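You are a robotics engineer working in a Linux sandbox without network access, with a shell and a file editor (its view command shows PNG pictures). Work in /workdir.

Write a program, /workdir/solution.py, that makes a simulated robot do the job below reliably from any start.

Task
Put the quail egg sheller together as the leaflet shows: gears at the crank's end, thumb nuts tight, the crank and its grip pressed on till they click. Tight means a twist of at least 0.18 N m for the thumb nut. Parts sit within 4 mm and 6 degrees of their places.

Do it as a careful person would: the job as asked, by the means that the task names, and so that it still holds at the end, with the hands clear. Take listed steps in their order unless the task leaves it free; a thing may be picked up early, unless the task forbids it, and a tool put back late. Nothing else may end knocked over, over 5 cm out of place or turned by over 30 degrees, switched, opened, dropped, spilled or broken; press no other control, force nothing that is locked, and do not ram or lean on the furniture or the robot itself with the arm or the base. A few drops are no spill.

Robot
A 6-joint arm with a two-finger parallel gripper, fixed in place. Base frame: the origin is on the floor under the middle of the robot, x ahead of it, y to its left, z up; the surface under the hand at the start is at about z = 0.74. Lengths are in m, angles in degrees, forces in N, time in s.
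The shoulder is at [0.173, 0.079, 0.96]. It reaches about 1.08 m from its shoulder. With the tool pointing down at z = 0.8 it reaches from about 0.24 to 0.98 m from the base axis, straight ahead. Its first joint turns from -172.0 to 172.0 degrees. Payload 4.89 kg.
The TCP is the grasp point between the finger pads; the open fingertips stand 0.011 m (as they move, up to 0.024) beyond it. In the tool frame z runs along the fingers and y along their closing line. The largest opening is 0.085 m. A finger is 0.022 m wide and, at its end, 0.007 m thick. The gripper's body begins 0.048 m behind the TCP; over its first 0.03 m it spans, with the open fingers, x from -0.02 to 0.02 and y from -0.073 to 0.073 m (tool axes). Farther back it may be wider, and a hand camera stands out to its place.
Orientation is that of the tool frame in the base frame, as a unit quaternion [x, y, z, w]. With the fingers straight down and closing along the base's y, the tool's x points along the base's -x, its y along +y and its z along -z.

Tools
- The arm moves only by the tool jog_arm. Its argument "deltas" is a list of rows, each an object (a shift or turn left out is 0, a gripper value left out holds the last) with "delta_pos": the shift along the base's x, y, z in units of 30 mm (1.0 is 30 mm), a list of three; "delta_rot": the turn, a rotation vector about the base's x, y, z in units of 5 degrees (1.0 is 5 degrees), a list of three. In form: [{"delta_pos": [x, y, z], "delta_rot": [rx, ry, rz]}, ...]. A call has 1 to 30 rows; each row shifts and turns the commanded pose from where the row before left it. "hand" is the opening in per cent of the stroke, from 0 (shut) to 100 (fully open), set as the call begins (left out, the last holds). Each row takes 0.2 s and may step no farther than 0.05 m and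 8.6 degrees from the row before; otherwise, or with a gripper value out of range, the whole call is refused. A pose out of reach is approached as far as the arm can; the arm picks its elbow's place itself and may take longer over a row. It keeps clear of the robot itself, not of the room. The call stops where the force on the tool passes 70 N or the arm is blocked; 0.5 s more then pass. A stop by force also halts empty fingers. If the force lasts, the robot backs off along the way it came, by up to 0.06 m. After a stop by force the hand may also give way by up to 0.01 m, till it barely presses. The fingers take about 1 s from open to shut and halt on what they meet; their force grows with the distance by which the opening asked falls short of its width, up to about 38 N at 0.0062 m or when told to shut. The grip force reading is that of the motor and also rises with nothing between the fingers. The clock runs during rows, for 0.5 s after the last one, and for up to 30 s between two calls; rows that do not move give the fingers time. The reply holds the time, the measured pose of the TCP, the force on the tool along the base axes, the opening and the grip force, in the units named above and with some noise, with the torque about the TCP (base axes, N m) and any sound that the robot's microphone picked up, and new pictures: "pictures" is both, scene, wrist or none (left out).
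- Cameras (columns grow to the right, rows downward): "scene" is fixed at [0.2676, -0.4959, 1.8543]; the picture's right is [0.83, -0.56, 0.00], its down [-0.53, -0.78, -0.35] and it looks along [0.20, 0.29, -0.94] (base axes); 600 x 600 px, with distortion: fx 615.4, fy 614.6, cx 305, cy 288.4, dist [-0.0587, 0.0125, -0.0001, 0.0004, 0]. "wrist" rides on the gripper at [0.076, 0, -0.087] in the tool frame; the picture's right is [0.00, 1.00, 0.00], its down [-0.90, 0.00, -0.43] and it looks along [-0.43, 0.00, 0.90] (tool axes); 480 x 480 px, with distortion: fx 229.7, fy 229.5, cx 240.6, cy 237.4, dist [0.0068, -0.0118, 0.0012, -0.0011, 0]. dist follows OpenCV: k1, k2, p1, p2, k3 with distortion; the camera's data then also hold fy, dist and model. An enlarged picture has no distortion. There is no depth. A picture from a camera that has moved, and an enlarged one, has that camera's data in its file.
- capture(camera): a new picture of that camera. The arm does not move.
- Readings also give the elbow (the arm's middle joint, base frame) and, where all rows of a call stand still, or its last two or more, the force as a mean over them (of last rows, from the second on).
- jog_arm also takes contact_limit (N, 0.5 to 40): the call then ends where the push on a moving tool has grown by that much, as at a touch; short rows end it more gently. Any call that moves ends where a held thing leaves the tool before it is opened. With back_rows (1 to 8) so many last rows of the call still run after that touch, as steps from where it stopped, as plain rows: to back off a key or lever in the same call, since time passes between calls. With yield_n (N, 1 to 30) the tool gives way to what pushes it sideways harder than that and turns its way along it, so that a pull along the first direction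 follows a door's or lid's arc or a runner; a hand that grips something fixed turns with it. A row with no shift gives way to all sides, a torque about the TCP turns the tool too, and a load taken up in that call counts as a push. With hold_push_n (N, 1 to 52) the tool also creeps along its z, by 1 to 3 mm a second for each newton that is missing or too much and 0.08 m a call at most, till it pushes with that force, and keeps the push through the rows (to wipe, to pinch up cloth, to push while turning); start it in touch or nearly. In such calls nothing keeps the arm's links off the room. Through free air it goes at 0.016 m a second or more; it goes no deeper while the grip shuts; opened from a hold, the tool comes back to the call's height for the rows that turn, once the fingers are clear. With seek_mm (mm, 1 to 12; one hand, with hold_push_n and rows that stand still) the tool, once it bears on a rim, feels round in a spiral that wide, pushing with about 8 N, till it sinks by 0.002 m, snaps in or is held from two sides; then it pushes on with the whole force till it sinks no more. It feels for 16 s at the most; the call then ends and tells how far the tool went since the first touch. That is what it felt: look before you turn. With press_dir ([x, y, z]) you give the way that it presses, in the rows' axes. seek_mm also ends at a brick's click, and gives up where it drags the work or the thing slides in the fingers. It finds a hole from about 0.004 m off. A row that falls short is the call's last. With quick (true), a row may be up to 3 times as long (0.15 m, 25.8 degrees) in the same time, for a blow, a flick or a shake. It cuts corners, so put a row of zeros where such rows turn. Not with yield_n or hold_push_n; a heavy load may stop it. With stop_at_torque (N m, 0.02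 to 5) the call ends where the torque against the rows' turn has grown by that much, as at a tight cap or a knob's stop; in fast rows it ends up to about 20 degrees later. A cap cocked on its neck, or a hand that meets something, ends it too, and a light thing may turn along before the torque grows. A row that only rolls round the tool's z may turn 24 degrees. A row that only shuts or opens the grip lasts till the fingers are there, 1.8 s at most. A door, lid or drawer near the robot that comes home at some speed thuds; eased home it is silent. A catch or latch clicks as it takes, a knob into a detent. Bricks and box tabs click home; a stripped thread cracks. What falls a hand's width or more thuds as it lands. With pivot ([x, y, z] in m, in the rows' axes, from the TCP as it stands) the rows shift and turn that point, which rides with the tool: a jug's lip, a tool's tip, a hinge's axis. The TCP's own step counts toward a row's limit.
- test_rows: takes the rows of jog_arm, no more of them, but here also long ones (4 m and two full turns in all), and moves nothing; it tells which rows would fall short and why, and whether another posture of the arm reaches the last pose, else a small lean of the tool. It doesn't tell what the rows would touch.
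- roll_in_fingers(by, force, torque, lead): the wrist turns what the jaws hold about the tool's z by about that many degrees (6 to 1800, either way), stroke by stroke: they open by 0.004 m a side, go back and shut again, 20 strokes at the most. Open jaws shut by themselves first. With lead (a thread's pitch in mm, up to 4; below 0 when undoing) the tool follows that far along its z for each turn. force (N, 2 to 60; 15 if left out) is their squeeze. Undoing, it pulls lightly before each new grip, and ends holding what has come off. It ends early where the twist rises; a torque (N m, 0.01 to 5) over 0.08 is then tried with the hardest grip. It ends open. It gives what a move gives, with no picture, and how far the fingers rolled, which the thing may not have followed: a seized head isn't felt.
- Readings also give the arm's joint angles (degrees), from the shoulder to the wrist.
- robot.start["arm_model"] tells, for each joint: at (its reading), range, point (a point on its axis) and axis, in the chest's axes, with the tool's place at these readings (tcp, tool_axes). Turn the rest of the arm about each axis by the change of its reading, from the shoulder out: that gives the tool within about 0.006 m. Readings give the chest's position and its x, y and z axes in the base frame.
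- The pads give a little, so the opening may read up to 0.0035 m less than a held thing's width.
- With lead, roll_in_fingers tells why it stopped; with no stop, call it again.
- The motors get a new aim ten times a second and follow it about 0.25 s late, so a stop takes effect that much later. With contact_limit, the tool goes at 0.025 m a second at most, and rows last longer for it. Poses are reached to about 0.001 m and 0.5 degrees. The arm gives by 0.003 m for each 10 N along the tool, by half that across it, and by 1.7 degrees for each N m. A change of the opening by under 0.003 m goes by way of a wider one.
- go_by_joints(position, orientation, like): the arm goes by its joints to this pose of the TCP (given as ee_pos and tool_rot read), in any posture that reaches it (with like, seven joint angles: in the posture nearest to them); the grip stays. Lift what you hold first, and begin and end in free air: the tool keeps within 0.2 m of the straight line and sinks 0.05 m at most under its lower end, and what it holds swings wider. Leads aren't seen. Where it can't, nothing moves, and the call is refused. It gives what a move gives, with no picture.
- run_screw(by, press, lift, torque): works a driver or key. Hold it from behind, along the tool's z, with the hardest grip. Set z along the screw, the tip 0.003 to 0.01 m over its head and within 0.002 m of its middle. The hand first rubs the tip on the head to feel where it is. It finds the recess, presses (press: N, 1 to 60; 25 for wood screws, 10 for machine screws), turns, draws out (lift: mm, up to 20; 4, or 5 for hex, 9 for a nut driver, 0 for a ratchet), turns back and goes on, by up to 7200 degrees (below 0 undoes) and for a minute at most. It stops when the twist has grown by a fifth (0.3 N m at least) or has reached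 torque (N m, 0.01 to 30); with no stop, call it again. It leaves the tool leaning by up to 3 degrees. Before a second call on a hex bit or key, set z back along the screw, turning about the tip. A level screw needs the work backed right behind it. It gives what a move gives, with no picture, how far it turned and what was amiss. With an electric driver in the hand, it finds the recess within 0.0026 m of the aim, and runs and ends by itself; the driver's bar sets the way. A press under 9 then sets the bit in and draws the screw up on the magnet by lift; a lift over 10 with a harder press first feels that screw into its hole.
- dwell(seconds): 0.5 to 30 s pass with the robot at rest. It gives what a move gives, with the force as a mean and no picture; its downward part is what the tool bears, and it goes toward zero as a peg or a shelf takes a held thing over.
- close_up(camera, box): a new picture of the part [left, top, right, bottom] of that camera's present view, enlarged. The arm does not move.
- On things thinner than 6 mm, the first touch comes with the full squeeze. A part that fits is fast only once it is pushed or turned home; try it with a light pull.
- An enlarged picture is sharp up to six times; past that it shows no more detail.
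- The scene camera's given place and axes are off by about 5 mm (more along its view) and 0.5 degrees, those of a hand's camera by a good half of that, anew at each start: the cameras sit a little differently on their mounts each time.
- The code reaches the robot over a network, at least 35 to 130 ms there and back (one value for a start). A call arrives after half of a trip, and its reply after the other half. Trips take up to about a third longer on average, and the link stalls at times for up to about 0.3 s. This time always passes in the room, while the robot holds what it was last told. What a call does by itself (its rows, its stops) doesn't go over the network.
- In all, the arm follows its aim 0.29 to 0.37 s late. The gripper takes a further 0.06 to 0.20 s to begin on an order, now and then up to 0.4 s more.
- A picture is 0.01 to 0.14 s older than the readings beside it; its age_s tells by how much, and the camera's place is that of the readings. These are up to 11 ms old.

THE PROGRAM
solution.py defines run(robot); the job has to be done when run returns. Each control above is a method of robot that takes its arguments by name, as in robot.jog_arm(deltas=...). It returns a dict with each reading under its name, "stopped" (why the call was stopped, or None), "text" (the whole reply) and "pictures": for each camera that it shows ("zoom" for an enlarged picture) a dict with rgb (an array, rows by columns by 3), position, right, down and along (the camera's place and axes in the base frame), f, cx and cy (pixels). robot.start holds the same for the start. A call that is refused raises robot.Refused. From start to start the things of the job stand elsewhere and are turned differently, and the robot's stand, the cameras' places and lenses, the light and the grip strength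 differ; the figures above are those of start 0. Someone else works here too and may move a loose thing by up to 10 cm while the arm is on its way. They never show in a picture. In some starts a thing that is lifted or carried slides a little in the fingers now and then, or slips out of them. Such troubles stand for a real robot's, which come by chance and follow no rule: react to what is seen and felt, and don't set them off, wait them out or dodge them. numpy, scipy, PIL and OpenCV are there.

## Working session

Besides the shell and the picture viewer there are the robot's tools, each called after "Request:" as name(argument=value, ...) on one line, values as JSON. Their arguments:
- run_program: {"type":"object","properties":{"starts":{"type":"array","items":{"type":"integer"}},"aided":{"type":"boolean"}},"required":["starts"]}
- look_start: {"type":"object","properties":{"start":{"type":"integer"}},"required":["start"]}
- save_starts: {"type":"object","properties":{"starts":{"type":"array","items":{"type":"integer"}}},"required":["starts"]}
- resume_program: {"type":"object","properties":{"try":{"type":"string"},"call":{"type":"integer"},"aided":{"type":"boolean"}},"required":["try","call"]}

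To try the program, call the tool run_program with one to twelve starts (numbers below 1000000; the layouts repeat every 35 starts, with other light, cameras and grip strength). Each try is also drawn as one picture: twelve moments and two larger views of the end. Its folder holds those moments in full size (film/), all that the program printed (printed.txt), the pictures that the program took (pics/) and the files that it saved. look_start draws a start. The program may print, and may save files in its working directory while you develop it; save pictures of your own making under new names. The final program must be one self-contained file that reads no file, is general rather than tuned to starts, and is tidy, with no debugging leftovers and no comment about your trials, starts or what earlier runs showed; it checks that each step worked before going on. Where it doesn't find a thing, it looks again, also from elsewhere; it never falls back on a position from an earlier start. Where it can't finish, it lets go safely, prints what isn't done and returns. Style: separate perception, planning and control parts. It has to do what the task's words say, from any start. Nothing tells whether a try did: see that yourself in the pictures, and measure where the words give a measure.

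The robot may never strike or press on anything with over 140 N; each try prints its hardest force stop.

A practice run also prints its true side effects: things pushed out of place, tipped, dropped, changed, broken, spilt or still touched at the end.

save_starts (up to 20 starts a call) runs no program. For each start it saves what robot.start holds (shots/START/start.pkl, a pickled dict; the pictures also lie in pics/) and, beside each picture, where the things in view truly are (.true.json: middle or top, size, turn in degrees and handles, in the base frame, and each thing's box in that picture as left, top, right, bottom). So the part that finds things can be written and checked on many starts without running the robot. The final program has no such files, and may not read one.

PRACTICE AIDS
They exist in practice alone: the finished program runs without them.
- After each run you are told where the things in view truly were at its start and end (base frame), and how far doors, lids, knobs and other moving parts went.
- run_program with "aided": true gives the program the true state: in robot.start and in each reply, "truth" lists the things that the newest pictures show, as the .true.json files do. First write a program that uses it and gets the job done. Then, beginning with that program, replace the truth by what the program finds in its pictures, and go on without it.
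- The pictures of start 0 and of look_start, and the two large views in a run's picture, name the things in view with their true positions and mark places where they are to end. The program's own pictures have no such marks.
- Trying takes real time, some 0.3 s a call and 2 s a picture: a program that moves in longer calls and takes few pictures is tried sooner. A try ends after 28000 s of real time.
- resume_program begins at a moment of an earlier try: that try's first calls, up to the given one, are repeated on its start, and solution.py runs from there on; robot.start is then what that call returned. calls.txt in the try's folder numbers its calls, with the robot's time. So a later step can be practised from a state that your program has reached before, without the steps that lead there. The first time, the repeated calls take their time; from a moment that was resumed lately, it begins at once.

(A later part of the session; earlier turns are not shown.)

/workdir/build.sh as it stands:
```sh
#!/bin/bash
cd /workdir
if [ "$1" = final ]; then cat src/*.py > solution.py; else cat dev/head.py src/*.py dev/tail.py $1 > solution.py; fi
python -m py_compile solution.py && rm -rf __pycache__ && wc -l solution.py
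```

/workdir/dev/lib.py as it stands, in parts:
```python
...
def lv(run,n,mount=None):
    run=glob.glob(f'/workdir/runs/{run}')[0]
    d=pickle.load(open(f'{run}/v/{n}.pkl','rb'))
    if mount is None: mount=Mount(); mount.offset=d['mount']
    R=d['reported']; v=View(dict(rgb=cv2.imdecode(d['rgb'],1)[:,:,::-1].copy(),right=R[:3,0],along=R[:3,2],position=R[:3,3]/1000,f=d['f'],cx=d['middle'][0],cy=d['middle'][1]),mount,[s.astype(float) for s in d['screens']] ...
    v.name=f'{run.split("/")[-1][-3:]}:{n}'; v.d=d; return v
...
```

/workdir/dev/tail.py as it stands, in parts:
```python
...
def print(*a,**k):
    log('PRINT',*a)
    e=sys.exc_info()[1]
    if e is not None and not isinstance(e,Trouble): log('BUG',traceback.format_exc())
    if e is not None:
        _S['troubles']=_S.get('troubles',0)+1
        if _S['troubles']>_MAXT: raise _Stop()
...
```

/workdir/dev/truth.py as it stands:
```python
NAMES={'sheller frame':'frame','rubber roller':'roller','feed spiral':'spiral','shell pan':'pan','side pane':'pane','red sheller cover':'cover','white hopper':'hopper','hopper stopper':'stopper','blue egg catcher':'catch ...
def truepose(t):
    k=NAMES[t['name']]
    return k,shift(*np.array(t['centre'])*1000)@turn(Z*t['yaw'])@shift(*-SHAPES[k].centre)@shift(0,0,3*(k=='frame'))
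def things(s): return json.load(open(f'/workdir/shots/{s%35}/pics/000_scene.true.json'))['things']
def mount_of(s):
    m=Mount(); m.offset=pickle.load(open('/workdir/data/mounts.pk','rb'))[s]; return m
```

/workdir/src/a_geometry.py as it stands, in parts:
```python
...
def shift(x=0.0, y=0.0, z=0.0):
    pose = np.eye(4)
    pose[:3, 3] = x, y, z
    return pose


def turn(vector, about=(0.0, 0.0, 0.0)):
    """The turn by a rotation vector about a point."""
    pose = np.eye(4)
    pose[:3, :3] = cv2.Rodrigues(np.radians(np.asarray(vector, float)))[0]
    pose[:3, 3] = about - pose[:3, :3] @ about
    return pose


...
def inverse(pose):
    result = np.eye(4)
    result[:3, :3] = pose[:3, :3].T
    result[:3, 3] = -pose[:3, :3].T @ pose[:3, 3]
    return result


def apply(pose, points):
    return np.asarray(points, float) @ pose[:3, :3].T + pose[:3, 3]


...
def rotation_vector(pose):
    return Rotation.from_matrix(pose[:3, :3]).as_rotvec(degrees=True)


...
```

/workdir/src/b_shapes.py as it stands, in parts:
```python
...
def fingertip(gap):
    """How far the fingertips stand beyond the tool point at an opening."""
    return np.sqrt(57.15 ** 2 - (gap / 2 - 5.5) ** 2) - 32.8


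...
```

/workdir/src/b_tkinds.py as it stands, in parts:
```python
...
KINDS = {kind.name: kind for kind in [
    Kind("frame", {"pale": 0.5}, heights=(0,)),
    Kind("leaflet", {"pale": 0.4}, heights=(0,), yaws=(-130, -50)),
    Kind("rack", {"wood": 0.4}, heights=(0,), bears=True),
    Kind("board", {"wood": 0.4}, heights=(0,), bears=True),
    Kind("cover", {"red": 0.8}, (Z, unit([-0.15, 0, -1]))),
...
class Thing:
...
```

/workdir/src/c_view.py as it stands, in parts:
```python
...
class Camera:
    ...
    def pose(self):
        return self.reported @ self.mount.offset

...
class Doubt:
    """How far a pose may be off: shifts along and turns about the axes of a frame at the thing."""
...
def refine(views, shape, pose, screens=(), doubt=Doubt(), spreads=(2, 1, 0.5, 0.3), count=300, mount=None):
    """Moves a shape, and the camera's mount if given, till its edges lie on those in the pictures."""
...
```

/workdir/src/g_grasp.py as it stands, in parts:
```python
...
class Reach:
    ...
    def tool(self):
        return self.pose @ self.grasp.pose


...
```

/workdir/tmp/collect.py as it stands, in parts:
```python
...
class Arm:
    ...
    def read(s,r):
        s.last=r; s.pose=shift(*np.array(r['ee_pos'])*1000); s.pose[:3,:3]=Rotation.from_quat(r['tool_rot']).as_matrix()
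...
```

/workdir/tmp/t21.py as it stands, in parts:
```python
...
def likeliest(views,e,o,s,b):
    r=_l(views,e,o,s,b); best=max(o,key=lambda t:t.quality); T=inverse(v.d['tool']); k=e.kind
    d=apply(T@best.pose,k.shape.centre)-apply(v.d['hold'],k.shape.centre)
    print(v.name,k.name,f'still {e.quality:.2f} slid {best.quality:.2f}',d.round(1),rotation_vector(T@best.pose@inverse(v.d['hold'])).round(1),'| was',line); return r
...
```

```bash
cd /workdir && cat src/c_view.py src/e_eye.py src/b_tkinds.py
```

```text
# ==================================================================================================
# Perception: pictures, and fitting shapes to their edges
# ==================================================================================================

class Mount:
    """How the hand camera truly sits against the pose that it reports."""

    def __init__(self):
        self.offset = np.eye(4)


class Camera:
    """A camera without distortion, and the screens (meshes) known to stand before it."""

    def __init__(self, reported, f, middle, size, mount, screens):
        self.reported, self.mount, self.screens = reported, mount, list(screens)
        self.f, self.middle, self.size = f, np.array(middle), np.array(size)

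    @property
    def pose(self):
        return self.reported @ self.mount.offset

    def project(self, points):
        local = apply(inverse(self.pose), points)
        return local[..., :2] / np.maximum(local[..., 2:], 1.0) * self.f + self.middle

    def pixel_size(self, point):
        return max(apply(inverse(self.pose), point)[2], 20.0) / self.f

    def contains(self, pixels, margin=3):
        return np.all((pixels > margin) & (pixels < self.size - 1 - margin), axis=-1)

    def behind(self, points, triangles, slack=0.6):
        """Which of the points lie behind any of the triangles."""
        eye = self.pose[:3, 3]
        hidden = np.zeros(len(points), bool)
        if not len(points):
            return hidden
        pixels, outlines = self.project(points), self.project(triangles)
        near = np.all((outlines.max(1) > pixels.min(0)) & (outlines.min(1) < pixels.max(0)), axis=1)
        if not near.any():
            return hidden
        spokes = np.moveaxis(triangles[near] - eye, 1, 0)
        walls = np.cross(spokes[[1, 2, 0]], spokes[[2, 0, 1]])
        volume = (spokes[0] * walls[0]).sum(1)
        facing = volume < -1e-3
        rays = points - eye
        rays = (rays * (1 - slack / length(rays))[:, None]).astype(np.float32)
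        u, v, w = (walls[:, facing] / volume[facing, None]).astype(np.float32) @ rays.T
        return ((np.minimum(np.minimum(u, v), w) >= 0) & (u + v + w > 1)).any(0)

    def shows(self, points, screens=()):
        """Which of the points are in the picture with nothing known before them."""
        shown = self.contains(self.project(points))
        for triangles in [*self.screens, *screens]:
            shown[shown] = ~self.behind(points[shown], triangles)
        return shown


class View(Camera):
    """One picture with its camera."""

    def __init__(self, picture, mount, screens):
        self.rgb = np.asarray(picture["rgb"], np.uint8)
        super().__init__(from_axes(picture["right"], picture["along"], 1000 * np.array(picture["position"])),
                         picture["f"], (picture["cx"], picture["cy"]), self.rgb.shape[1::-1], mount, screens)
        self.tones = np.sqrt(cv2.GaussianBlur(self.rgb.astype(np.float32), (0, 0), 0.8) + 12.0) * 22.0

    def unscreened(self):
        """A mask of the pixels that no screen covers."""
        mask = np.ones(self.rgb.shape[:2], np.uint8)
        for triangles in self.screens:
            for outline in np.clip(self.project(triangles), -9000, 9000).astype(np.int32):
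                cv2.fillConvexPoly(mask, outline, 0)
        return cv2.erode(mask, np.ones((9, 9), np.uint8), borderValue=0).astype(np.float32)


def sample(image, pixels):
    """An image's values at an array of places (rows by columns by 2)."""
    pixels = np.asarray(pixels, np.float32)
    return cv2.remap(image, pixels[..., 0], pixels[..., 1], cv2.INTER_LINEAR,
                     borderMode=cv2.BORDER_REPLICATE)


def likeness(rgb, colours):
    """How well, from 0 to 1, each pixel has each of these COLOURS."""
    red, green, blue = np.moveaxis(rgb, -1, 0).astype(np.float32, order="C") + 6
    measures = np.log(red / green), np.log(blue / green), np.maximum(np.maximum(red, green), blue) / 261
    inside = {colour: np.min([np.minimum(measure - low, high - measure)
                              for measure, (low, high) in zip(measures, COLOURS[colour])], axis=0)
              for colour in colours}
    return {colour: np.clip(0.5 + depth / 0.08, 0, 1) for colour, depth in inside.items()}


def outline(camera, shape, pose, screens, count):
    """About so many points on the edges that a shape shows to a camera, and their directions."""
    eye = apply(inverse(pose), camera.pose[:3, 3])
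    facing = np.einsum("esk,ek->es", shape.edge_sides, eye - shape.edges[:, 0]) > 0
    edges = shape.edges[(facing[:, 0] != facing[:, 1]) | shape.sharp & facing.any(1) | shape.open]
    ends = np.cumsum(length(edges[:, 1] - edges[:, 0]))
    places = (np.arange(8 * count) + 0.5) / (8 * count) * ends[-1]
    which = np.searchsorted(ends, places)
    tangents = unit(edges[which, 1] - edges[which, 0])
    points = edges[which, 1] - tangents * (ends[which] - places)[:, None]
    kept = np.flatnonzero(camera.contains(camera.project(apply(pose, points))))
    kept = thinned(kept, 1.5 * count)
    kept = kept[camera.shows(apply(pose, points[kept]), [apply(pose, shape.triangles), *screens])]
    return points[kept], tangents[kept]


class Trace:
    """Points on a shape's edges in a view, each with the picture's strongest edges beside it."""

    def __init__(self, view, pose, points, tangents, spread):
        self.view, self.points, self.tangents = view, points, tangents
        self.pixels = view.project(apply(pose, points))
        tangents = unit(view.project(apply(pose, points + 0.1 * tangents)) - self.pixels)
        self.normals = tangents[:, ::-1] * (1, -1)
        self.spread = np.clip(spread / view.pixel_size(apply(pose, points.mean(0))), 0.9, 25)
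        reach = int(3 * self.spread) + 3
        steps = np.arange(-reach, reach + 1)
        line = self.pixels[:, None] + self.normals[:, None] * steps[:, None]
        before, on, after = (sample(view.tones, line + tangents[:, None] * side) for side in (-2, 0, 2))
        mean = (before + on + after) / 3
        across = length(mean[:, 2:] - mean[:, :-2]) / 2
        along = length(after - before)[:, 2:-2] / 4
        left, peak, right = across[:, :-2], across[:, 1:-1], across[:, 2:]
        is_peak = (peak > left) & (peak >= right) & (peak > 1.5 * along)
        offsets = steps[2:-2] + 0.5 * (right - left) / np.maximum(2 * peak - left - right, 1e-3)
        strengths = np.where(is_peak, peak ** 2 / (peak ** 2 + 5.0 ** 2), 0.0)
        best = np.argsort(-strengths, axis=1)[:, :5]
        self.offsets = np.take_along_axis(np.where(is_peak, offsets, 0.0), best, 1)
        self.strengths = np.take_along_axis(strengths, best, 1)

    def match(self, pose):
        """For each point, how many pixels off the picture's edge lies, and how sure that match is."""
        moved = ((self.view.project(apply(pose, self.points)) - self.pixels) * self.normals).sum(1)
        gaps = self.offsets - moved[:, None]
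        weights = self.strengths * np.exp(-0.5 * (gaps / self.spread) ** 2)
        return (weights ** 2 * gaps).sum(1) / ((weights ** 2).sum(1) + 1e-9), weights.max(1)

    def slopes(self, pose, centre):
        """How far each point's picture moves across its edge with the pose, and with the mount."""
        camera = self.view.pose
        world = apply(pose, self.points)
        local = apply(inverse(camera), world)
        outward = (self.normals * local[:, :2]).sum(1) / local[:, 2]
        by_local = np.column_stack([self.normals, -outward]) * (self.view.f / local[:, 2:])
        by_world = by_local @ camera[:3, :3].T
        return np.column_stack([by_world, np.radians(np.cross(world - centre, by_world)),
                                -by_local, -np.radians(np.cross(local, by_local))])


def traces_of(views, shape, pose, screens, spread, count):
    outlines = [(view, *outline(view, shape, pose, screens, count)) for view in views]
    return [Trace(view, pose, points, tangents, spread) for view, points, tangents in outlines
            if len(points) > 8]


@dataclass
class Doubt:
    """How far a pose may be off: shifts along and turns about the axes of a frame at the thing."""
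    shifts: tuple = (20, 20, 20)
    turns: tuple = (20, 20, 20)
    frame: np.ndarray = None


LEVEL = Doubt((20, 20, 0.1), (0.02, 0.02, 20))


def refine(views, shape, pose, screens=(), doubt=Doubt(), spreads=(2, 1, 0.5, 0.3), count=300, mount=None):
    """Moves a shape, and the camera's mount if given, till its edges lie on those in the pictures."""
    frame = shift(*apply(pose, shape.centre)) if doubt.frame is None else doubt.frame
    axes = np.kron(np.eye(4), frame[:3, :3])
    leeway = np.r_[doubt.shifts, doubt.turns, np.repeat([4, 0.5] if mount else [1e-4, 1e-4], 3)]
    stiffness = axes @ np.diag(leeway ** -2.0) @ axes.T
    centre, travelled = frame[:3, 3], np.zeros(12)
    for spread in spreads:
        traces = traces_of(views, shape, pose, screens, spread, count)
        for _ in range(12):
            normal, pull = stiffness.copy(), -stiffness @ travelled
            for trace in traces:
                gaps, weights = trace.match(pose)
                slopes = trace.slopes(pose, centre)
                weighted = slopes.T * weights * (100 / count / trace.spread ** 2)
                normal += weighted @ slopes
                pull += weighted @ gaps
            step = 1.3 * np.linalg.solve(normal, pull)
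            pose = shift(*step[:3]) @ turn(step[3:6], centre) @ pose
            centre, travelled = centre + step[:3], travelled + step
            if mount:
                mount.offset = mount.offset @ shift(*step[6:9]) @ turn(step[9:])
            if np.abs(step).max() < 0.03 * spread:
                break
    return pose


def support(views, shape, pose, screens=(), spread=0.5, count=300):
    """The share of a shape's visible edges, lengthwise and crosswise, that the pictures bear out."""
    traces = traces_of(views, shape, pose, screens, spread, count)
    if not traces:
        return 0.0
    weights = np.concatenate([trace.match(pose)[1] for trace in traces])
    tangents = np.concatenate([trace.tangents for trace in traces])
    lengthwise = np.abs(tangents[:, np.ptp(shape.corners, axis=0).argmax()]) > 0.7
    overall = weights.sum() / max(len(weights), count / 8)
    return np.sqrt(np.prod([(weights[way].sum() + 5 * overall) / (way.sum() + 5) for way in (lengthwise, ~lengthwise)]))


# ==================================================================================================
# Perception: the hand camera, and what is known of the table
# ==================================================================================================

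class Eye:
    """Takes pictures with the hand camera."""

    def __init__(self, robot):
        self.robot, self.mount = robot, Mount()
        self.width = robot.start["pictures"]["wrist"]["rgb"].shape[1]
        self.whole = self.take((0, 0), 1, ())

    def take(self, corner, share, screens):
        """A square part of the view; its corner and its side are shares of the whole width."""
        box = np.r_[corner, np.add(corner, share)] * self.width
        reply = self.robot.close_up(camera="wrist", box=np.round(box).tolist())
        return View(reply["pictures"]["zoom"], self.mount, screens)

    def camera(self, tool, screens):
        """The camera as it would be with the tool at a pose."""
        return Camera(tool @ CAMERA_IN_TOOL, self.whole.f, self.whole.middle, self.whole.size, self.mount, screens)

    def shoot(self, tool, screens, points, margin):
        """A picture that shows as much as it can of these points and a margin round them."""
        camera = self.camera(tool, screens)
        spread = (points[:, None] + margin * np.array([X, -X, Y, -Y])).reshape(-1, 3)
        pixels = np.clip(camera.project(spread) / self.width, 0, 1)
        share = max(np.ptp(pixels, axis=0).max(), 1 / 6)
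        return self.take(np.clip((pixels.min(0) + pixels.max(0) - share) / 2, 0, 1 - share), share, screens)


class World:
    """The things on the table, the parts already in the frame and the part in the hand."""

    def __init__(self):
        self.table = ROUGH_TABLE
        self.things = []
        self.seated = {}
        self.held = None
        self.stale = False      # something was not as it is noted here, so all should be looked at again

    def all(self, name):
        return [thing for thing in self.things if thing.kind.name == name]

    def loose(self, name):
        return [thing for thing in self.all(name) if thing not in self.seated.values()]

    def without(self, *things):
        """The things that stand or lie somewhere, but for these."""
        return [thing for thing in self.things if thing not in things and thing is not self.held]

    @property
    def frame(self):
        return self.seated["frame"]

    def sheller(self):
        """The frame and the parts in it as one thing."""
        to_frame = inverse(self.frame.pose)
        shape = Shape(*[apply(to_frame, thing.triangles) for thing in self.seated.values()])
        return Thing(Kind("sheller", {}, heights=(0,), shape=shape), self.frame.pose)

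    def move_sheller(self, pose):
        """Notes a new pose of the frame, and with it of all that is in it or on it."""
        to_frame, corners = inverse(self.frame.pose), self.frame.kind.shape.corners
        for thing in self.without():
            centre = apply(to_frame, thing.centre)
            if thing in self.seated.values() or np.all(((corners.min(0) < centre) & (centre < corners.max(0)))[:2]):
                thing.pose = pose @ to_frame @ thing.pose
        self.frame.pose = pose


@dataclass(eq=False)
class Kind:
    """A sort of thing: how it looks, how it can lie and which turns leave it the same."""
    name: str
    paint: dict                 # the least share of it that shows in each colour
    ups: tuple = (Z,)           # its own directions that can point up at rest, the usual one first
    axis: np.ndarray = None     # it is round about this axis
    flips: tuple = ()           # half a turn about each of these leaves it the same
    count: int = 1
    heights: tuple = (0, BOARD)     # of its lowest point over the table, as a rule
    yaws: tuple = (0, 360)      # the range of its heading
    topples: tuple = ()         # tilts (rotation vectors) from which it falls back the right way up
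    swivels: bool = False       # it turns freely on its seat
    bears: bool = False         # other things lie on it
    holder: str = None          # the thing that can hold it upright
    holds: tuple = ()           # its poses there
    props: tuple = ()           # and those of them in which it can be stood up again after a fall
    shape: Shape = None

    def __post_init__(self):
        self.shape = self.shape or SHAPES[self.name]

    @property
    def long(self):
        return self.shape.radius > 50

    @property
    def thin(self):
        return np.ptp(self.shape.corners, axis=0).min() < 5

    @property
    def level(self):
        """Whether it always stands flat on the table."""
        return len(self.heights) == 1

    def likes(self, step=360):
        """The turns that leave it the same, in such steps where it is round."""
        if self.axis is not None:
            return [turn(self.axis * angle) for angle in range(0, 360, step)]
        return [np.eye(4)] + [turn(flip * 180, self.shape.centre) for flip in self.flips]

    def nearest_like(self, pose, other):
        """Of the poses that look the same as this one, the one least turned from the other."""
        if self.axis is None:
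            return min((pose @ like for like in self.likes()), key=lambda like: turned(like, other))
        like = swing(other[:3, :3] @ self.axis, pose[:3, :3] @ self.axis) @ other
        like[:3, 3] = pose[:3, 3]
        return like

    def apart(self, pose, other):
        """How far, and by what angle, two poses of it are apart."""
        centre = self.shape.centre
        return length(apply(pose, centre) - apply(other, centre)), turned(self.nearest_like(pose, other), other)


def on_end(*leans):
    """A pane's poses on the rack where it stands on a short edge between a clip and the back wall."""
    return tuple(shift(x, 132.1 - lean / 4.5, BOARD + 0.3) @ turn(X * -lean) @ turn(Y * -90) @ shift(82.9, 0, -40)
                 for lean in leans for x in CLIPS)


KINDS = {kind.name: kind for kind in [
    Kind("frame", {"pale": 0.5}, heights=(0,)),
    Kind("leaflet", {"pale": 0.4}, heights=(0,), yaws=(-130, -50)),
    Kind("rack", {"wood": 0.4}, heights=(0,), bears=True),
    Kind("board", {"wood": 0.4}, heights=(0,), bears=True),
    Kind("cover", {"red": 0.8}, (Z, unit([-0.15, 0, -1]))),
    Kind("pane", {"teal": 0.3}, (Y,), flips=(X, Y, Z), count=2, holder="rack",
         holds=(shift(4, 87, BOARD), shift(4, 119, BOARD), *on_end(12, 16)), props=on_end(8)),
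    Kind("roller", {"orange": 0.7}, axis=X, heights=(0, BOARD, 20), count=2),
    Kind("spiral", {"pale": 0.5, "pink": 0.07}, axis=X, heights=(-2.5, 5, 15)),
    Kind("pan", {"grey": 0.6}, (Z, -Z), flips=(Z,), topples=(Y * 62,)),
    Kind("catcher", {"blue": 0.8}, (Z, unit([1, 0, 0.11]), -Z), axis=Z),
    Kind("stopper", {"red": 0.8}, (Z, unit([-0.61, 0, -0.79]), -Z), axis=Z, topples=(Y * 50,)),
    Kind("hopper", {"pale": 0.5}, (Z, X, -Z), axis=Z),
    Kind("shaft", {"grey": 0.2}, (X,), axis=Z, holder="board", holds=(shift(*SOCKET, BOARD),)),
    Kind("crank", {"dark": 0.7}, (Z, unit([-0.12, 1, 0]), unit([-0.12, -1, 0]), unit([0.2, 0, -1])),
         topples=(X * 38, X * -38), swivels=True),
    Kind("nut", {"dark": 0.6}, (Z, X, -Z), axis=Z, count=2),
    Kind("grip", {"red": 0.8}, (Z, X, -Z), axis=Z),
]}


@dataclass(eq=False)
class Thing:
    kind: Kind
    pose: np.ndarray
    quality: float = 0.0        # how well the pictures bore it out when it was last seen

    @property
    def centre(self):
        return apply(self.pose, self.kind.shape.centre)

    @property
    def points(self):
        return apply(self.pose, self.kind.shape.points)

    @property
    def triangles(self):
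        return apply(self.pose, self.kind.shape.triangles)
```

```bash
cd /workdir && grep -l "cannot be fitted as it lies" runs/*/log.txt runs/*/printed.txt 2>/dev/null; grep -h "look_at_held => pan " runs/0{17,19,20,21}*/log.txt | cut -c1-170 | head -70; cat tmp/hold.py
```

```text
runs/017_start22/log.txt
runs/019_start168/log.txt
runs/020_start180/log.txt
runs/020_start185/log.txt
runs/021_start193/log.txt
runs/021_start196/log.txt
runs/021_start198/log.txt
runs/021_start199/log.txt
[338 550s cpu124] look_at_held => pan q0.74 change [ 0.7 -0.1  0.3] r[-2.7  2.3  0.3] true-est [ 1.1 -0.9 -0.6] tilt 1 yaw 101.0
[101 213s cpu69] look_at_held => pan q0.71 change [0.9 0.  0.3] r[-1.6  1.6  0.1] true-est [ 1.1 -0.8 -0.5] tilt 1 yaw 98.0
[95 208s cpu82] look_at_held => pan q0.70 change [ 1.2  0.2 -4.9] r[-1.6 -2.3  0.1] true-est [ 0.3  0.2 -5.5] tilt 0 yaw 93.0
[98 218s cpu83] look_at_held => pan q0.74 change [0.5 0.2 6.2] r[-1.3  3.1 -0. ] true-est [-0.4  1.1  1.3] tilt 2 yaw -94.0
[133 278s cpu88] look_at_held => pan q0.78 change [ 0.1 -0.5  0.9] r[ 1.9 -0.  -0. ] true-est [-0.  -0.9  1. ] tilt 0 yaw -88.0
[71 149s cpu58] look_at_held => pan q0.77 change [-0.2 -0.   0.8] r[-1.3 -0.1  0. ] true-est [0.1 0.7 0.8] tilt 1 yaw -178.0
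[71 154s cpu59] look_at_held => pan q0.69 change [0.1 0.3 0.9] r[-1.8 -0.1  0. ] true-est [-0.1  0.6  1.2] tilt 1 yaw 154.0
[108 228s cpu80] look_at_held => pan q0.76 change [-0.1  0.4  0.8] r[-1.4  0.1  0.1] true-est [0.3 0.1 0.6] tilt 1 yaw 91.0
[71 148s cpu59] look_at_held => pan q0.79 change [0.6 0.7 0.4] r[-0.9 -0.1 -0.2] true-est [ 0.1 -0.6  0.5] tilt 0 yaw -164.0
[69 150s cpu62] look_at_held => pan q0.73 change [0.3 0.2 0.4] r[-1.1  0.2  0.2] true-est [0.2 1.  0.3] tilt 1 yaw 90.0
[122 255s cpu87] look_at_held => pan q0.68 change [ 0.1 -0.1  8.5] r[-2.1 -0.1 -0. ] true-est [0.3 1.6 1.8] tilt 3 yaw -179.0
[71 148s cpu58] look_at_held => pan q0.71 change [ 0.9 -0.2  7.3] r[-2.3 -0.1 -0.1] true-est [0.6 0.3 1.8] tilt 2 yaw 168.0
[117 262s cpu86] look_at_held => pan q0.72 change [-0.5  0.4  0.3] r[-0.7  0.1  0.3] true-est [-0.  -0.2 -0.5] tilt 1 yaw 89.0
[95 204s cpu75] look_at_held => pan q0.81 change [1.  0.8 0.5] r[-1.1 -0.1  0. ] true-est [1.4 0.3 0.3] tilt 1 yaw -165.0
[75 159s cpu70] look_at_held => pan q0.68 change [-0.4  0.2 -0.6] r[ 1.2 -0.   0. ] true-est [ 0.2  0.7 -0.1] tilt 1 yaw 89.0
[71 150s cpu66] look_at_held => pan q0.73 change [ 0.6  0.9 -0.4] r[-1.5 -0.  -0. ] true-est [ 1.  -1.  -0.8] tilt 0 yaw 43.0
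[73 149s cpu67] look_at_held => pan q0.70 change [-0.1 -0.1  0.1] r[-0.5  0.1  0.2] true-est [0.4 0.9 0.2] tilt 1 yaw 87.0
[69 148s cpu69] look_at_held => pan q0.71 change [ 0.6 -0.4 -0.8] r[ 1.7 -0.1  0.2] true-est [ 0.5 -0.4 -0.9] tilt 1 yaw 91.0
[103 199s cpu78] look_at_held => pan q0.68 change [-0.5 -0.3  0.9] r[1.8 0.  0. ] true-est [-0.1  0.3  1. ] tilt 1 yaw -12.0
[69 144s cpu71] look_at_held => pan q0.82 change [ 0.5 -0.9  0.6] r[1.4 0.1 0.1] true-est [ 0.5 -0.6  1. ] tilt 0 yaw -91.0
[69 147s cpu69] look_at_held => pan q0.74 change [ 0.5 -0.5  0.7] r[-1.5  0.1  0.1] true-est [ 0.6 -0.4  0.7] tilt 1 yaw 101.0
[69 145s cpu73] look_at_held => pan q0.73 change [ 0.2 -0.5  1.2] r[2.4 0.1 0.2] true-est [-0.   0.6  1.5] tilt 0 yaw -87.0
[104 199s cpu81] look_at_held => pan q0.71 change [ 0.4 -0.1  1.3] r[ 2.4 -0.1  0.2] true-est [-0.5 -0.8  0.6] tilt 1 yaw -87.0
[71 146s cpu73] look_at_held => pan q0.74 change [0.5 0.2 0.5] r[-0.9  0.1  0.1] true-est [0.8 1.  1.3] tilt 0 yaw -165.0
[71 150s cpu69] look_at_held => pan q0.71 change [-0.2  0.2 -3.2] r[-0.3 -2.4 -0. ] true-est [ 0.4  0.6 -3. ] tilt 0 yaw 91.0
[107 218s cpu71] look_at_held => pan q0.74 change [-0.2  0.5  1.2] r[-2.6  0.1  0.1] true-est [-0.1 -0.3 -2.2] tilt 2 yaw -89.0
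[110 224s cpu72] look_at_held => pan q0.69 change [ 0.2 -0.3  0.1] r[-0.4  0.1 -0. ] true-est [-0.1 -0.6 -1.8] tilt 3 yaw -90.0
[169 320s cpu78] look_at_held => pan q0.82 change [ 0.4 -1.2  0.3] r[0.9 0.1 0. ] true-est [ 0.4 -1.1  0.9] tilt 0 yaw -89.0
[74 158s cpu72] look_at_held => pan q0.72 change [ 0.4 -0.8 -0.3] r[ 1.1  0.  -0.1] true-est [ 0.7 -0.1 -0.1] tilt 0 yaw 89.0
[81 170s cpu66] look_at_held => pan q0.68 change [-0.1  0.  -0.9] r[ 1.8 -0.  -0.1] true-est [ 0.7 -0.2 -0.4] tilt 0 yaw 89.0
[71 149s cpu62] look_at_held => pan q0.69 change [-0.  -0.6  0.5] r[-1.1 -0.1  0.1] true-est [ 0.8 -0.6  0.4] tilt 0 yaw 89.0
[72 156s cpu64] look_at_held => pan q0.75 change [-1.8 -0.1 -2.7] r[-2.9 -0.3  0.1] true-est [ 0.9  1.4 -2.9] tilt 0 yaw 83.0
[76 167s cpu65] look_at_held => pan q0.79 change [ 1.6 -0.4  6.9] r[-0.3  3.2 -0.2] true-est [-1.2  0.5  4.1] tilt 3 yaw -86.0
[111 229s cpu71] look_at_held => pan q0.68 change [ 0.3 -0.9  0.9] r[ 1.7 -0.  -0.2] true-est [ 0.6 -0.2  0.4] tilt 0 yaw -96.0
[71 148s cpu65] look_at_held => pan q0.75 change [0.3 0.1 0.9] r[-1.7 -0.   0.1] true-est [-0.1  0.2  0.1] tilt 0 yaw 174.0
[69 150s cpu65] look_at_held => pan q0.82 change [-0.7  1.   1. ] r[-1.4  0.6  0.4] true-est [-0.5 -0.4  0.7] tilt 1 yaw 96.0
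[69 146s cpu65] look_at_held => pan q0.76 change [-0.  -0.2 -2.7] r[-3.  -2.2  0.1] true-est [ 0.2 -0.4 -2.7] tilt 0 yaw 92.0
[72 156s cpu66] look_at_held => pan q0.77 change [0.3 0.9 2.7] r[-1.2  3.3  0. ] true-est [-0.4 -0.2  0.3] tilt 3 yaw -95.0
[133 254s cpu71] look_at_held => pan q0.75 change [ 0.1 -0.9  0.6] r[1.2 0.  0. ] true-est [ 0.2 -1.1  0.8] tilt 0 yaw -88.0
[72 150s cpu68] look_at_held => pan q0.74 change [0.  0.2 0.7] r[-1.4 -0.   0.1] true-est [-0.2  0.1  0.9] tilt 0 yaw 160.0
[69 143s cpu67] look_at_held => pan q0.71 change [0.1 0.3 1.1] r[-2.2  0.1  0.1] true-est [-0.7  0.6  1.3] tilt 1 yaw -97.0
[69 143s cpu64] look_at_held => pan q0.74 change [-0.4 -0.6  0.7] r[1.7 0.1 0. ] true-est [0.2 0.  1.4] tilt 0 yaw -91.0
[73 153s cpu68] look_at_held => pan q0.67 change [-0.7 -0.2 -0.2] r[ 0.5 -0.1  0.1] true-est [ 0.8  1.2 -0.8] tilt 1 yaw 92.0
[71 153s cpu66] look_at_held => pan q0.73 change [ 0.4  0.6 -2.7] r[ 0.5 -2.3  0.3] true-est [-0.2  0.2 -3.1] tilt 1 yaw 90.0
[71 150s cpu68] look_at_held => pan q0.70 change [-0.6 -0.   0.5] r[-1.4  0.   0. ] true-est [ 0.2  1.  -0. ] tilt 1 yaw 95.0
[72 151s cpu48] look_at_held => pan q0.66 change [-0.2  0.2 -0.4] r[-2.   0.  -0.2] true-est [-0.  -0.3 -0.1] tilt 0 yaw 43.0
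[84 158s cpu52] look_at_held => pan q0.69 change [-0.1 -0.2 -0.5] r[0.9 0.  0.2] true-est [ 1.2  0.3 -0.6] tilt 0 yaw 87.0
[78 148s cpu48] look_at_held => pan q0.75 change [0.2 0.5 0.9] r[-1.8 -0.   0.1] true-est [-0.8 -0.2  0.2] tilt 1 yaw 168.0
[71 146s cpu48] look_at_held => pan q0.64 change [ 0.4  0.3 -0.3] r[ 0.7 -0.1  0.1] true-est [ 0.5 -0.8 -4.6] tilt 1 yaw 89.0
[96 199s cpu56] look_at_held => pan q0.75 change [-0.4 -0.8  0.6] r[ 1.2  0.  -0. ] true-est [ 0.  -0.7  0.9] tilt 0 yaw -92.0
[100 184s cpu57] look_at_held => pan q0.67 change [ 0.5 -0.3  0.7] r[1.5 0.  0.1] true-est [ 1.1 -0.4  0.3] tilt 1 yaw 15.0
[69 147s cpu51] look_at_held => pan q0.78 change [-0.6  1.1  0.1] r[-0.2  0.1  0.1] true-est [-0.5  0.2 -0.3] tilt 1 yaw 96.0
[69 143s cpu50] look_at_held => pan q0.67 change [0.6 0.9 1. ] r[-2.1  0.1  0. ] true-est [ 0.5 -0.2  1.1] tilt 0 yaw -98.0
[72 136s cpu46] look_at_held => pan q0.65 change [ 0.2 -0.9  0.1] r[2.5 0.1 0. ] true-est [ 0.9 -0.5 -0. ] tilt 0 yaw -95.0
[75 142s cpu47] look_at_held => pan q0.64 change [-0.2  0.1 -0.3] r[ 1.1 -0.  -0.1] true-est [ 0.7  0.1 -0.7] tilt 2 yaw -92.0
[111 197s cpu51] look_at_held => pan q0.69 change [ 0.2 -0.7  0. ] r[2.4 0.2 0.2] true-est [ 1.2 -0.1  0.3] tilt 0 yaw -95.0
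[135 268s cpu66] look_at_held => pan q0.79 change [ 0.  -0.2 -0.7] r[-2.   3.5  0.2] true-est [ 0.2 -0.4  1.2] tilt 1 yaw 88.0
[138 275s cpu67] look_at_held => pan q0.77 change [0.5 0.9 0.4] r[-0.7 -0.   0.1] true-est [0.9 0.4 1.6] tilt 10 yaw -168.0
[203 381s cpu73] look_at_held => pan q0.78 change [ 0.4 -0.7  0.1] r[0.5 0.2 0.2] true-est [ 0.  -0.7  2.2] tilt 1 yaw -92.0
[78 156s cpu47] look_at_held => pan q0.67 change [ 1.3  0.4 -2.3] r[-2.1 -0.5  0.2] true-est [ 0.5  0.7 -1.6] tilt 0 yaw 92.0
[81 165s cpu48] look_at_held => pan q0.69 change [0.4 0.4 7.5] r[-1.   3.9 -0. ] true-est [0.3 0.4 2.1] tilt 1 yaw -97.0
[119 230s cpu53] look_at_held => pan q0.71 change [ 0.8 -0.2  1.1] r[2.2 0.  0. ] true-est [-0.2 -1.5  1.2] tilt 1 yaw -88.0
[76 147s cpu48] look_at_held => pan q0.71 change [ 0.9  0.5 10.7] r[-2.2  0.4  0.4] true-est [0.4 0.8 2.8] tilt 5 yaw -177.0
import os; os.environ['OPENBLAS_NUM_THREADS']='1'
exec(open('dev/lib.py').read()); exec(open('dev/truth.py').read()); cv2.setNumThreads(1)
import re; np.set_printoptions(precision=1); rng=np.random.default_rng(0)
def holds(pat):
    for f in sorted(glob.glob(f'runs/{pat}/log.txt')):
        run=f.split('/')[1]; first=None
        for l in open(f):
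            if 'take =>' in l: n=int(l.split()[-1])
            if 'to_seat' in l: first=None
            if 'measure_hold' in l:
                first=first or n
                if n!=first: yield run,first,n,l.split()[5]
R={}
for run,n0,n,k in holds('01[12]*'):
    if k not in sys.argv[1:]: continue
    v=lv(run,n); kind=KINDS[k]; tool=v.d['tool']; prior=tool@lv(run,n0).d['hold']; pinch=tool@shift(z=fingertip(v.d['gap'])-6)
    t0=time.time(); a=in_fingers(v,kind,prior,pinch); dt=time.time()-t0
    tr=min((np.array(t['centre'])*1000-a.centre for t in v.d['truth'] if NAMES.get(t['name'])==k),key=length)@tool[:3,:3]
    P=pinch@shift(rng.uniform(-9,9),0,rng.uniform(-9,9))@turn([rng.uniform(-3,3),rng.uniform(-8,8),0])@inverse(pinch)
    b=in_fingers(v,kind,P@prior,pinch)
    R.setdefault(k,[]).append((*tr,*kind.apart(a.pose,prior),*kind.apart(a.pose,b.pose),a.quality*10,dt))
    if length(tr)>2.2 or np.greater(kind.apart(a.pose,prior),(3,3)).any() or np.greater(kind.apart(a.pose,b.pose),(1.5,2)).any(): print(run,n,k,np.array(R[k][-1]),round(b.quality,2))
for k,r in R.items(): print(k,len(r),'mean',np.mean(r,0),'std',np.std(r,0))
```

```bash
cd /workdir && cat > tmp/t26.py <<'E'
import os; os.environ['OPENBLAS_NUM_THREADS']='1'
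exec(open('dev/lib.py').read()); cv2.setNumThreads(1)
import re; np.set_printoptions(precision=1)
def holds(pat):
    for f in sorted(glob.glob(f'runs/{pat}/log.txt')):
        run=f.split('/')[1]
        for l in open(f):
            if 'take => view' in l: n=int(l.split()[-1])
            if 'look_at_held =>' in l: yield run,n,l.split()[5]
def inf(view, kind, pose, pinch, roll):
    doubt = Doubt((1, 1, 0.2), (roll, 0.2, 0.5), pinch)
    still = Thing(kind, refine([view], kind.shape, pose, (), doubt, (1, 0.5, 0.3), 500))
    doubt, slid = Doubt((4, 1, 4), (roll, 5, 0.7), pinch), []
    for x, z, pitch in itertools.product((-6, 0, 6), (-6, 0, 6), (-7, 0, 7)):
        guess = pinch @ shift(x, 0, z) @ turn(Y * pitch) @ inverse(pinch) @ pose
        slid.append(Thing(kind, refine([view], kind.shape, guess, (), doubt, (2, 1, 0.5, 0.3))))
    r=likeliest([view], still, slid, (), 0.095); return r,still,max(slid,key=lambda t:t.quality)
name={'pan':'shell pan','cover':'red sheller cover'}
for run,n,k in holds('02[01]*'):
    if k!=sys.argv[1]: continue
    try: v=lv(run,n)
    except Exception as e: print(run,n,e); continue
    kind=KINDS[k]; tool=v.d['tool']; prior=tool@v.d['hold']; pinch=tool@shift(z=fingertip(v.d['gap'])-6)
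    T=[t for t in v.d['truth'] if t['name']==name[k]][0]; out=f'{run[-6:]} {n} gap {v.d["gap"]:.0f} tilt {T["tilt"]} prior {(np.array(T["centre"])*1000-apply(prior,kind.shape.centre))@tool[:3,:3]}'
    for roll in (1,0.15):
        a,st,sl=inf(v,kind,prior,pinch,roll)
        out+=f' | {(np.array(T["centre"])*1000-a.centre)@tool[:3,:3]} r{rotation_vector(inverse(tool)@a.pose@inverse(v.d["hold"]))} q {st.quality:.2f} {sl.quality:.2f}'
    print(out,flush=True)
E
timeout 550 python tmp/t26.py pan; grep -n -A12 "def pan\|\"pan\"" src/b_shapes.py
```

```text
art138 31 gap 3 tilt 0 prior [-0.3  0.8 -0.5] | [-0.2  0.8  0.4] r[ 1.8 -0.  -0.1] q 0.68 0.71 | [-0.3  0.4 -0.7] r[-0.1 -0.1 -0. ] q 0.67 0.71
art179 31 gap 3 tilt 0 prior [-0.6  0.2  0.1] | [-0.6  0.8 -0.4] r[-1.1 -0.   0.1] q 0.69 0.74 | [-0.6  0.3  0.2] r[-0.  -0.   0.2] q 0.66 0.70
art180 31 gap 3 tilt 0 prior [-0.4  0.6  0.1] | [0.3 1.3 0.7] r[ 1.2 -0.1  0. ] q 0.69 0.76 | [0.4 0.7 0. ] r[-0.1  0.   0.4] q 0.67 0.73
art180 32 gap 3 tilt 3 prior [1.  0.6 2.8] | [-0.6  1.  -4.1] r[-0.3  3.1 -0.2] q 0.62 0.79 | [-0.6  1.  -4.3] r[-0.   3.2 -0.2] q 0.60 0.78
art180 45 gap 3 tilt 0 prior [ 0.2 -0.3  0.5] | [-0.1  0.6 -0.4] r[ 1.7 -0.  -0.2] q 0.70 0.71 | [0.2 1.1 0.3] r[ 0.2  0.1 -0.6] q 0.65 0.73
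art181 31 gap 3 tilt 0 prior [0.4 0.2 0.8] | [ 0.2  0.2 -0.1] r[-1.7 -0.   0.1] q 0.75 0.77 | [ 0.2 -0.4  0.7] r[ 0.  -0.   0.2] q 0.72 0.75
art184 30 gap 3 tilt 1 prior [-1.1  0.5  0.3] | [-0.5  0.   0.6] r[ 0.8 -0.   0.1] q 0.75 0.82 | [-0.5  0.   0.5] r[0.1 0.1 0.1] q 0.74 0.77
art185 30 gap 3 tilt 0 prior [-0.5 -0.   0.1] | [-0.7 -0.4  0.5] r[ 0.6 -0.  -0.1] q 0.65 0.74 | [-0.7 -0.2  0.3] r[0. 0. 0.] q 0.64 0.73
art185 31 gap 3 tilt 3 prior [0.6 1.3 2.3] | [ 0.3  0.4 -0.3] r[-1.1  3.2  0. ] q 0.62 0.76 | [ 0.3  0.4 -0.2] r[-0.1  2.8  0.1] q 0.62 0.73
art185 44 gap 3 tilt 0 prior [-1.  -0.7 -0.3] | [-1.1  0.1 -0.8] r[1.2 0.  0. ] q 0.74 0.78 | [-1.2  0.9 -0.1] r[-0.   0.1  0.1] q 0.72 0.75
art186 31 gap 3 tilt 0 prior [ 0.2  0.2 -0.2] | [ 0.2 -0.  -0.9] r[-1.4 -0.   0.1] q 0.74 0.75 | [ 0.2 -0.4 -0.3] r[-0.   0.   0.3] q 0.73 0.74
art187 30 gap 3 tilt 1 prior [-0.5  1.1 -0.2] | [-0.5  0.8 -1.3] r[-2.2  0.1  0.1] q 0.71 0.71 | [-0.4  1.1 -4.4] r[-0.1  1.9  0.1] q 0.60 0.70
art188 30 gap 3 tilt 0 prior [-0.4 -0.4 -0.7] | [ 0.   0.2 -1.4] r[1.6 0.1 0. ] q 0.74 0.75 | [ 0.   0.5 -0.9] r[0.2 0.  0. ] q 0.69 0.70
art189 30 gap 3 tilt 1 prior [0.4 0.6 0.6] | [1.1 0.9 0.8] r[ 0.6 -0.1  0.1] q 0.68 0.72 | [1.1 0.9 0.7] r[ 0.1 -0.   0.1] q 0.67 0.71
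art191 30 gap 3 tilt 1 prior [0.6 0.5 0.4] | [-0.1  0.7  0.9] r[1. 0. 0.] q 0.65 0.73 | [-0.1 -0.1  0.5] r[0.  0.1 0.3] q 0.66 0.71
art192 31 gap 2 tilt 1 prior [0.3 0.3 0.5] | [0.9 0.3 0. ] r[-1.4  0.   0. ] q 0.70 0.73 | [1.  0.  0.5] r[-0.  -0.   0.1] q 0.69 0.71
art175 31 gap 58 tilt 0 prior [ 0.  -0.  -0.3] | [ 0.2 -0.2  0.1] r[-2.   0.  -0.2] q 0.66 0.75 | [-0.9 -0.  -0.4] r[-0.1  2.   0.2] q 0.62 0.73
art176 38 gap 3 tilt 0 prior [0.2 1.  0.2] | [0.3 1.2 0.7] r[ 1.  -0.   0.2] q 0.70 0.77 | [ 0.3  0.7 -0.1] r[-0.1 -0.   0.4] q 0.72 0.75
art178 31 gap 3 tilt 1 prior [0.9 0.1 0.7] | [ 0.7 -0.4 -0.2] r[-1.8 -0.   0.1] q 0.75 0.76 | [ 0.7 -1.8  1.1] r[ 0.1  0.2 -0.1] q 0.77 0.77
art179 31 gap 2 tilt 1 prior [-0.4  0.8  4.3] | [-0.8  0.6  4.4] r[ 0.4 -0.1  0.1] q 0.63 0.72 | [-0.8  0.5  4.3] r[ 0.  -0.1 -0.1] q 0.62 0.68
art182 38 gap 3 tilt 0 prior [-1.1 -0.7 -0.3] | [-0.7  0.  -0.9] r[ 1.2  0.  -0. ] q 0.75 0.76 | [-0.7  0.5 -0.5] r[ 0.1 -0.2  0.4] q 0.71 0.74
art183 43 gap 3 tilt 1 prior [-0.5 -0.9  0.4] | [-1.  -0.7 -0.3] r[1.5 0.  0.1] q 0.67 0.72 | [-0.9 -0.3  0.4] r[-0.   0.1 -0.1] q 0.67 0.66
art184 30 gap 3 tilt 1 prior [-0.3  0.7  0.4] | [ 0.2 -0.3  0.1] r[-0.7  0.2  0.3] q 0.76 0.78 | [ 0.3 -0.5  0.3] r[-0.   0.1  0. ] q 0.78 0.75
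art187 30 gap 3 tilt 0 prior [ 0.8  0.4 -0.1] | [ 0.2 -0.5 -1.1] r[-2.1  0.1  0. ] q 0.67 0.74 | [ 0.1 -1.6  0. ] r[-0.1  0.1 -0.1] q 0.67 0.71
art193 31 gap 58 tilt 0 prior [-0.3  0.1  0.2] | [-0.4  1.   0. ] r[2.4 0.1 0. ] q 0.65 0.69 | [-0.4  1.1  0.1] r[0.1 0.2 0.1] q 0.63 0.66
art193 32 gap 58 tilt 2 prior [-0.1  0.8  0.4] | [0.2 0.7 0.7] r[ 1.2 -0.  -0.1] q 0.63 0.68 | [0.2 0.8 0.8] r[ 0.1 -0.1 -0. ] q 0.64 0.67
art193 45 gap 58 tilt 0 prior [ 0.2  0.6 -0.2] | [-0.   1.2 -0.3] r[2.4 0.2 0.2] q 0.68 0.70 | [ 0.   1.3 -0.3] r[0.1 0.2 0.2] q 0.63 0.57
art196 51 gap 3 tilt 1 prior [-0.3  0.1 -1.9] | [-0.4  0.2 -1.3] r[-2.   3.6  0.2] q 0.69 0.79 | [ 0.2  0.4 -1.9] r[-0.   0.2 -0.1] q 0.69 0.75
art196 52 gap 3 tilt 10 prior [-0.7  1.2 -1. ] | [-1.2  0.4 -1.5] r[-0.7 -0.   0.1] q 0.77 0.79 | [-1.2  0.4 -1.4] r[-0.2 -0.2  0. ] q 0.77 0.79
art196 65 gap 3 tilt 1 prior [-0.2 -0.6 -2.1] | [-0.7  0.  -2.2] r[0.6 0.2 0.2] q 0.79 0.83 | [-0.6  0.1 -2. ] r[0.1 0.2 0.2] q 0.77 0.79
art198 30 gap 3 tilt 0 prior [ 2.   0.9 -0.7] | [0.6 0.5 1.6] r[-2.1 -0.4  0.2] q 0.53 0.67 | [0.6 0.7 0.9] r[-0.1 -0.9 -0. ] q 0.50 0.67
art198 31 gap 3 tilt 1 prior [-0.1  0.1  5.4] | [-0.5 -0.3 -2.2] r[-1.  4. -0.] q 0.55 0.69 | [-0.4 -0.2 -2.1] r[-0.   5.1 -0.1] q 0.55 0.69
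art198 44 gap 3 tilt 1 prior [-0.7 -0.4 -0.1] | [-1.5 -0.3 -1.2] r[2.2 0.  0. ] q 0.71 0.75 | [-1.4  0.2 -0.4] r[ 0.2  0.1 -0.2] q 0.67 0.70
art199 30 gap 3 tilt 5 prior [0.4 1.3 7.8] | [-0.5  0.8 -2.8] r[-2.2  0.4  0.4] q 0.56 0.71 | [-0.4 -0.4 -1.3] r[-0.  -0.2 -0.1] q 0.50 0.71
52:def pan_shape():
53-    rings = [np.column_stack([rectangle(-82 + inset, 82 - inset, -29 + inset, 29 - inset, 6.5 - inset),
54-                              np.full(24, z)]) for inset, z in ((0, 1), (0, 15), (1.1, 17.6), (1.8, 2))]
55-    return Shape(skin(rings), block(-80.2, 80.2, -27.2, 27.2, 0, 2, 4.7))
56-
57-
58-def cover_shape():
59-    holes = [(20, MOUTH), (3.6, STUD), (3.6, -np.array(STUD)), (7.55, BUSH)]
60-    return Shape(block(-102, 122, -52, 52, 0, 5, 6.5), block(-51.5, -12.5, -3.7, 11.7, 5, 24.5, 2.5),
61-                 *[lathe([(radius, 5), (radius, 4.99)], at) for radius, at in holes])
62-
63-
64-def crank_shape():
--
98:    "pan": pan_shape(),
99-    "roller": roller_shape(11, 11.6),
100-    "spiral": roller_shape(9, 17.2),
101-    "pane": Shape(block(-82.9, 82.9, -1.4, 1.4, 0.2, 80)),
102-    "cover": cover_shape(),
103-    "nut": Shape(lathe([(0, 1), (3, 1), (4.1, 0), (7.75, 0), (7.75, 5.1), (13.7, 5.1), (13.7, 17),
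104-                        (4.1, 17), (3, 16), (0, 16)])),
105-    "shaft": Shape(lathe([(0, 0), (3, 0), (4, 1), (4, 20), (7.05, 24.4), (7.05, 41.4), (4, 46.4),
106-                          (4, 72), (7.05, 75.9), (7.05, 108), (4, 108), (4, 119), (3, 120), (0, 120)],
107-                         sides=24)),
108-    "hopper": Shape(lathe([(16.2, 0), (18, 0), (19.4, 2), (19.4, 7.3), (27, 7.3), (27, 41.8),
109-                           (23.4, 41.8), (23.4, 20), (16.2, 7.3), (16.2, 0)], sides=40)),
110-    "crank": crank_shape(),
```

```bash
cd /workdir && cat dev/head.py; ./build.sh && (timeout 500 python dev/mock.py 2 0.1 > /tmp/m2.txt 2>&1; grep -c . /tmp/mock/log.txt; grep "BUG\|PRINT" /tmp/mock/log.txt | head -30; tail -3 /tmp/m2.txt); awk 'length>120' src/*.py; df -h /workdir | tail -1
```

```text
import os; os.environ['OPENBLAS_NUM_THREADS']='1'
_MAXT=10; _MAXCLOCK=2400
2332 solution.py
732
[105 133s cpu4] PRINT first roller: the roller has been moved
[234 319s cpu14] PRINT first pane: it has slipped out of the fingers
[323 432s cpu19] PRINT cover: it has slipped out of the fingers
[580 730s cpu34] PRINT The sheller is put together.
/dev/vda        252G  9.2G   73G  12% /
```

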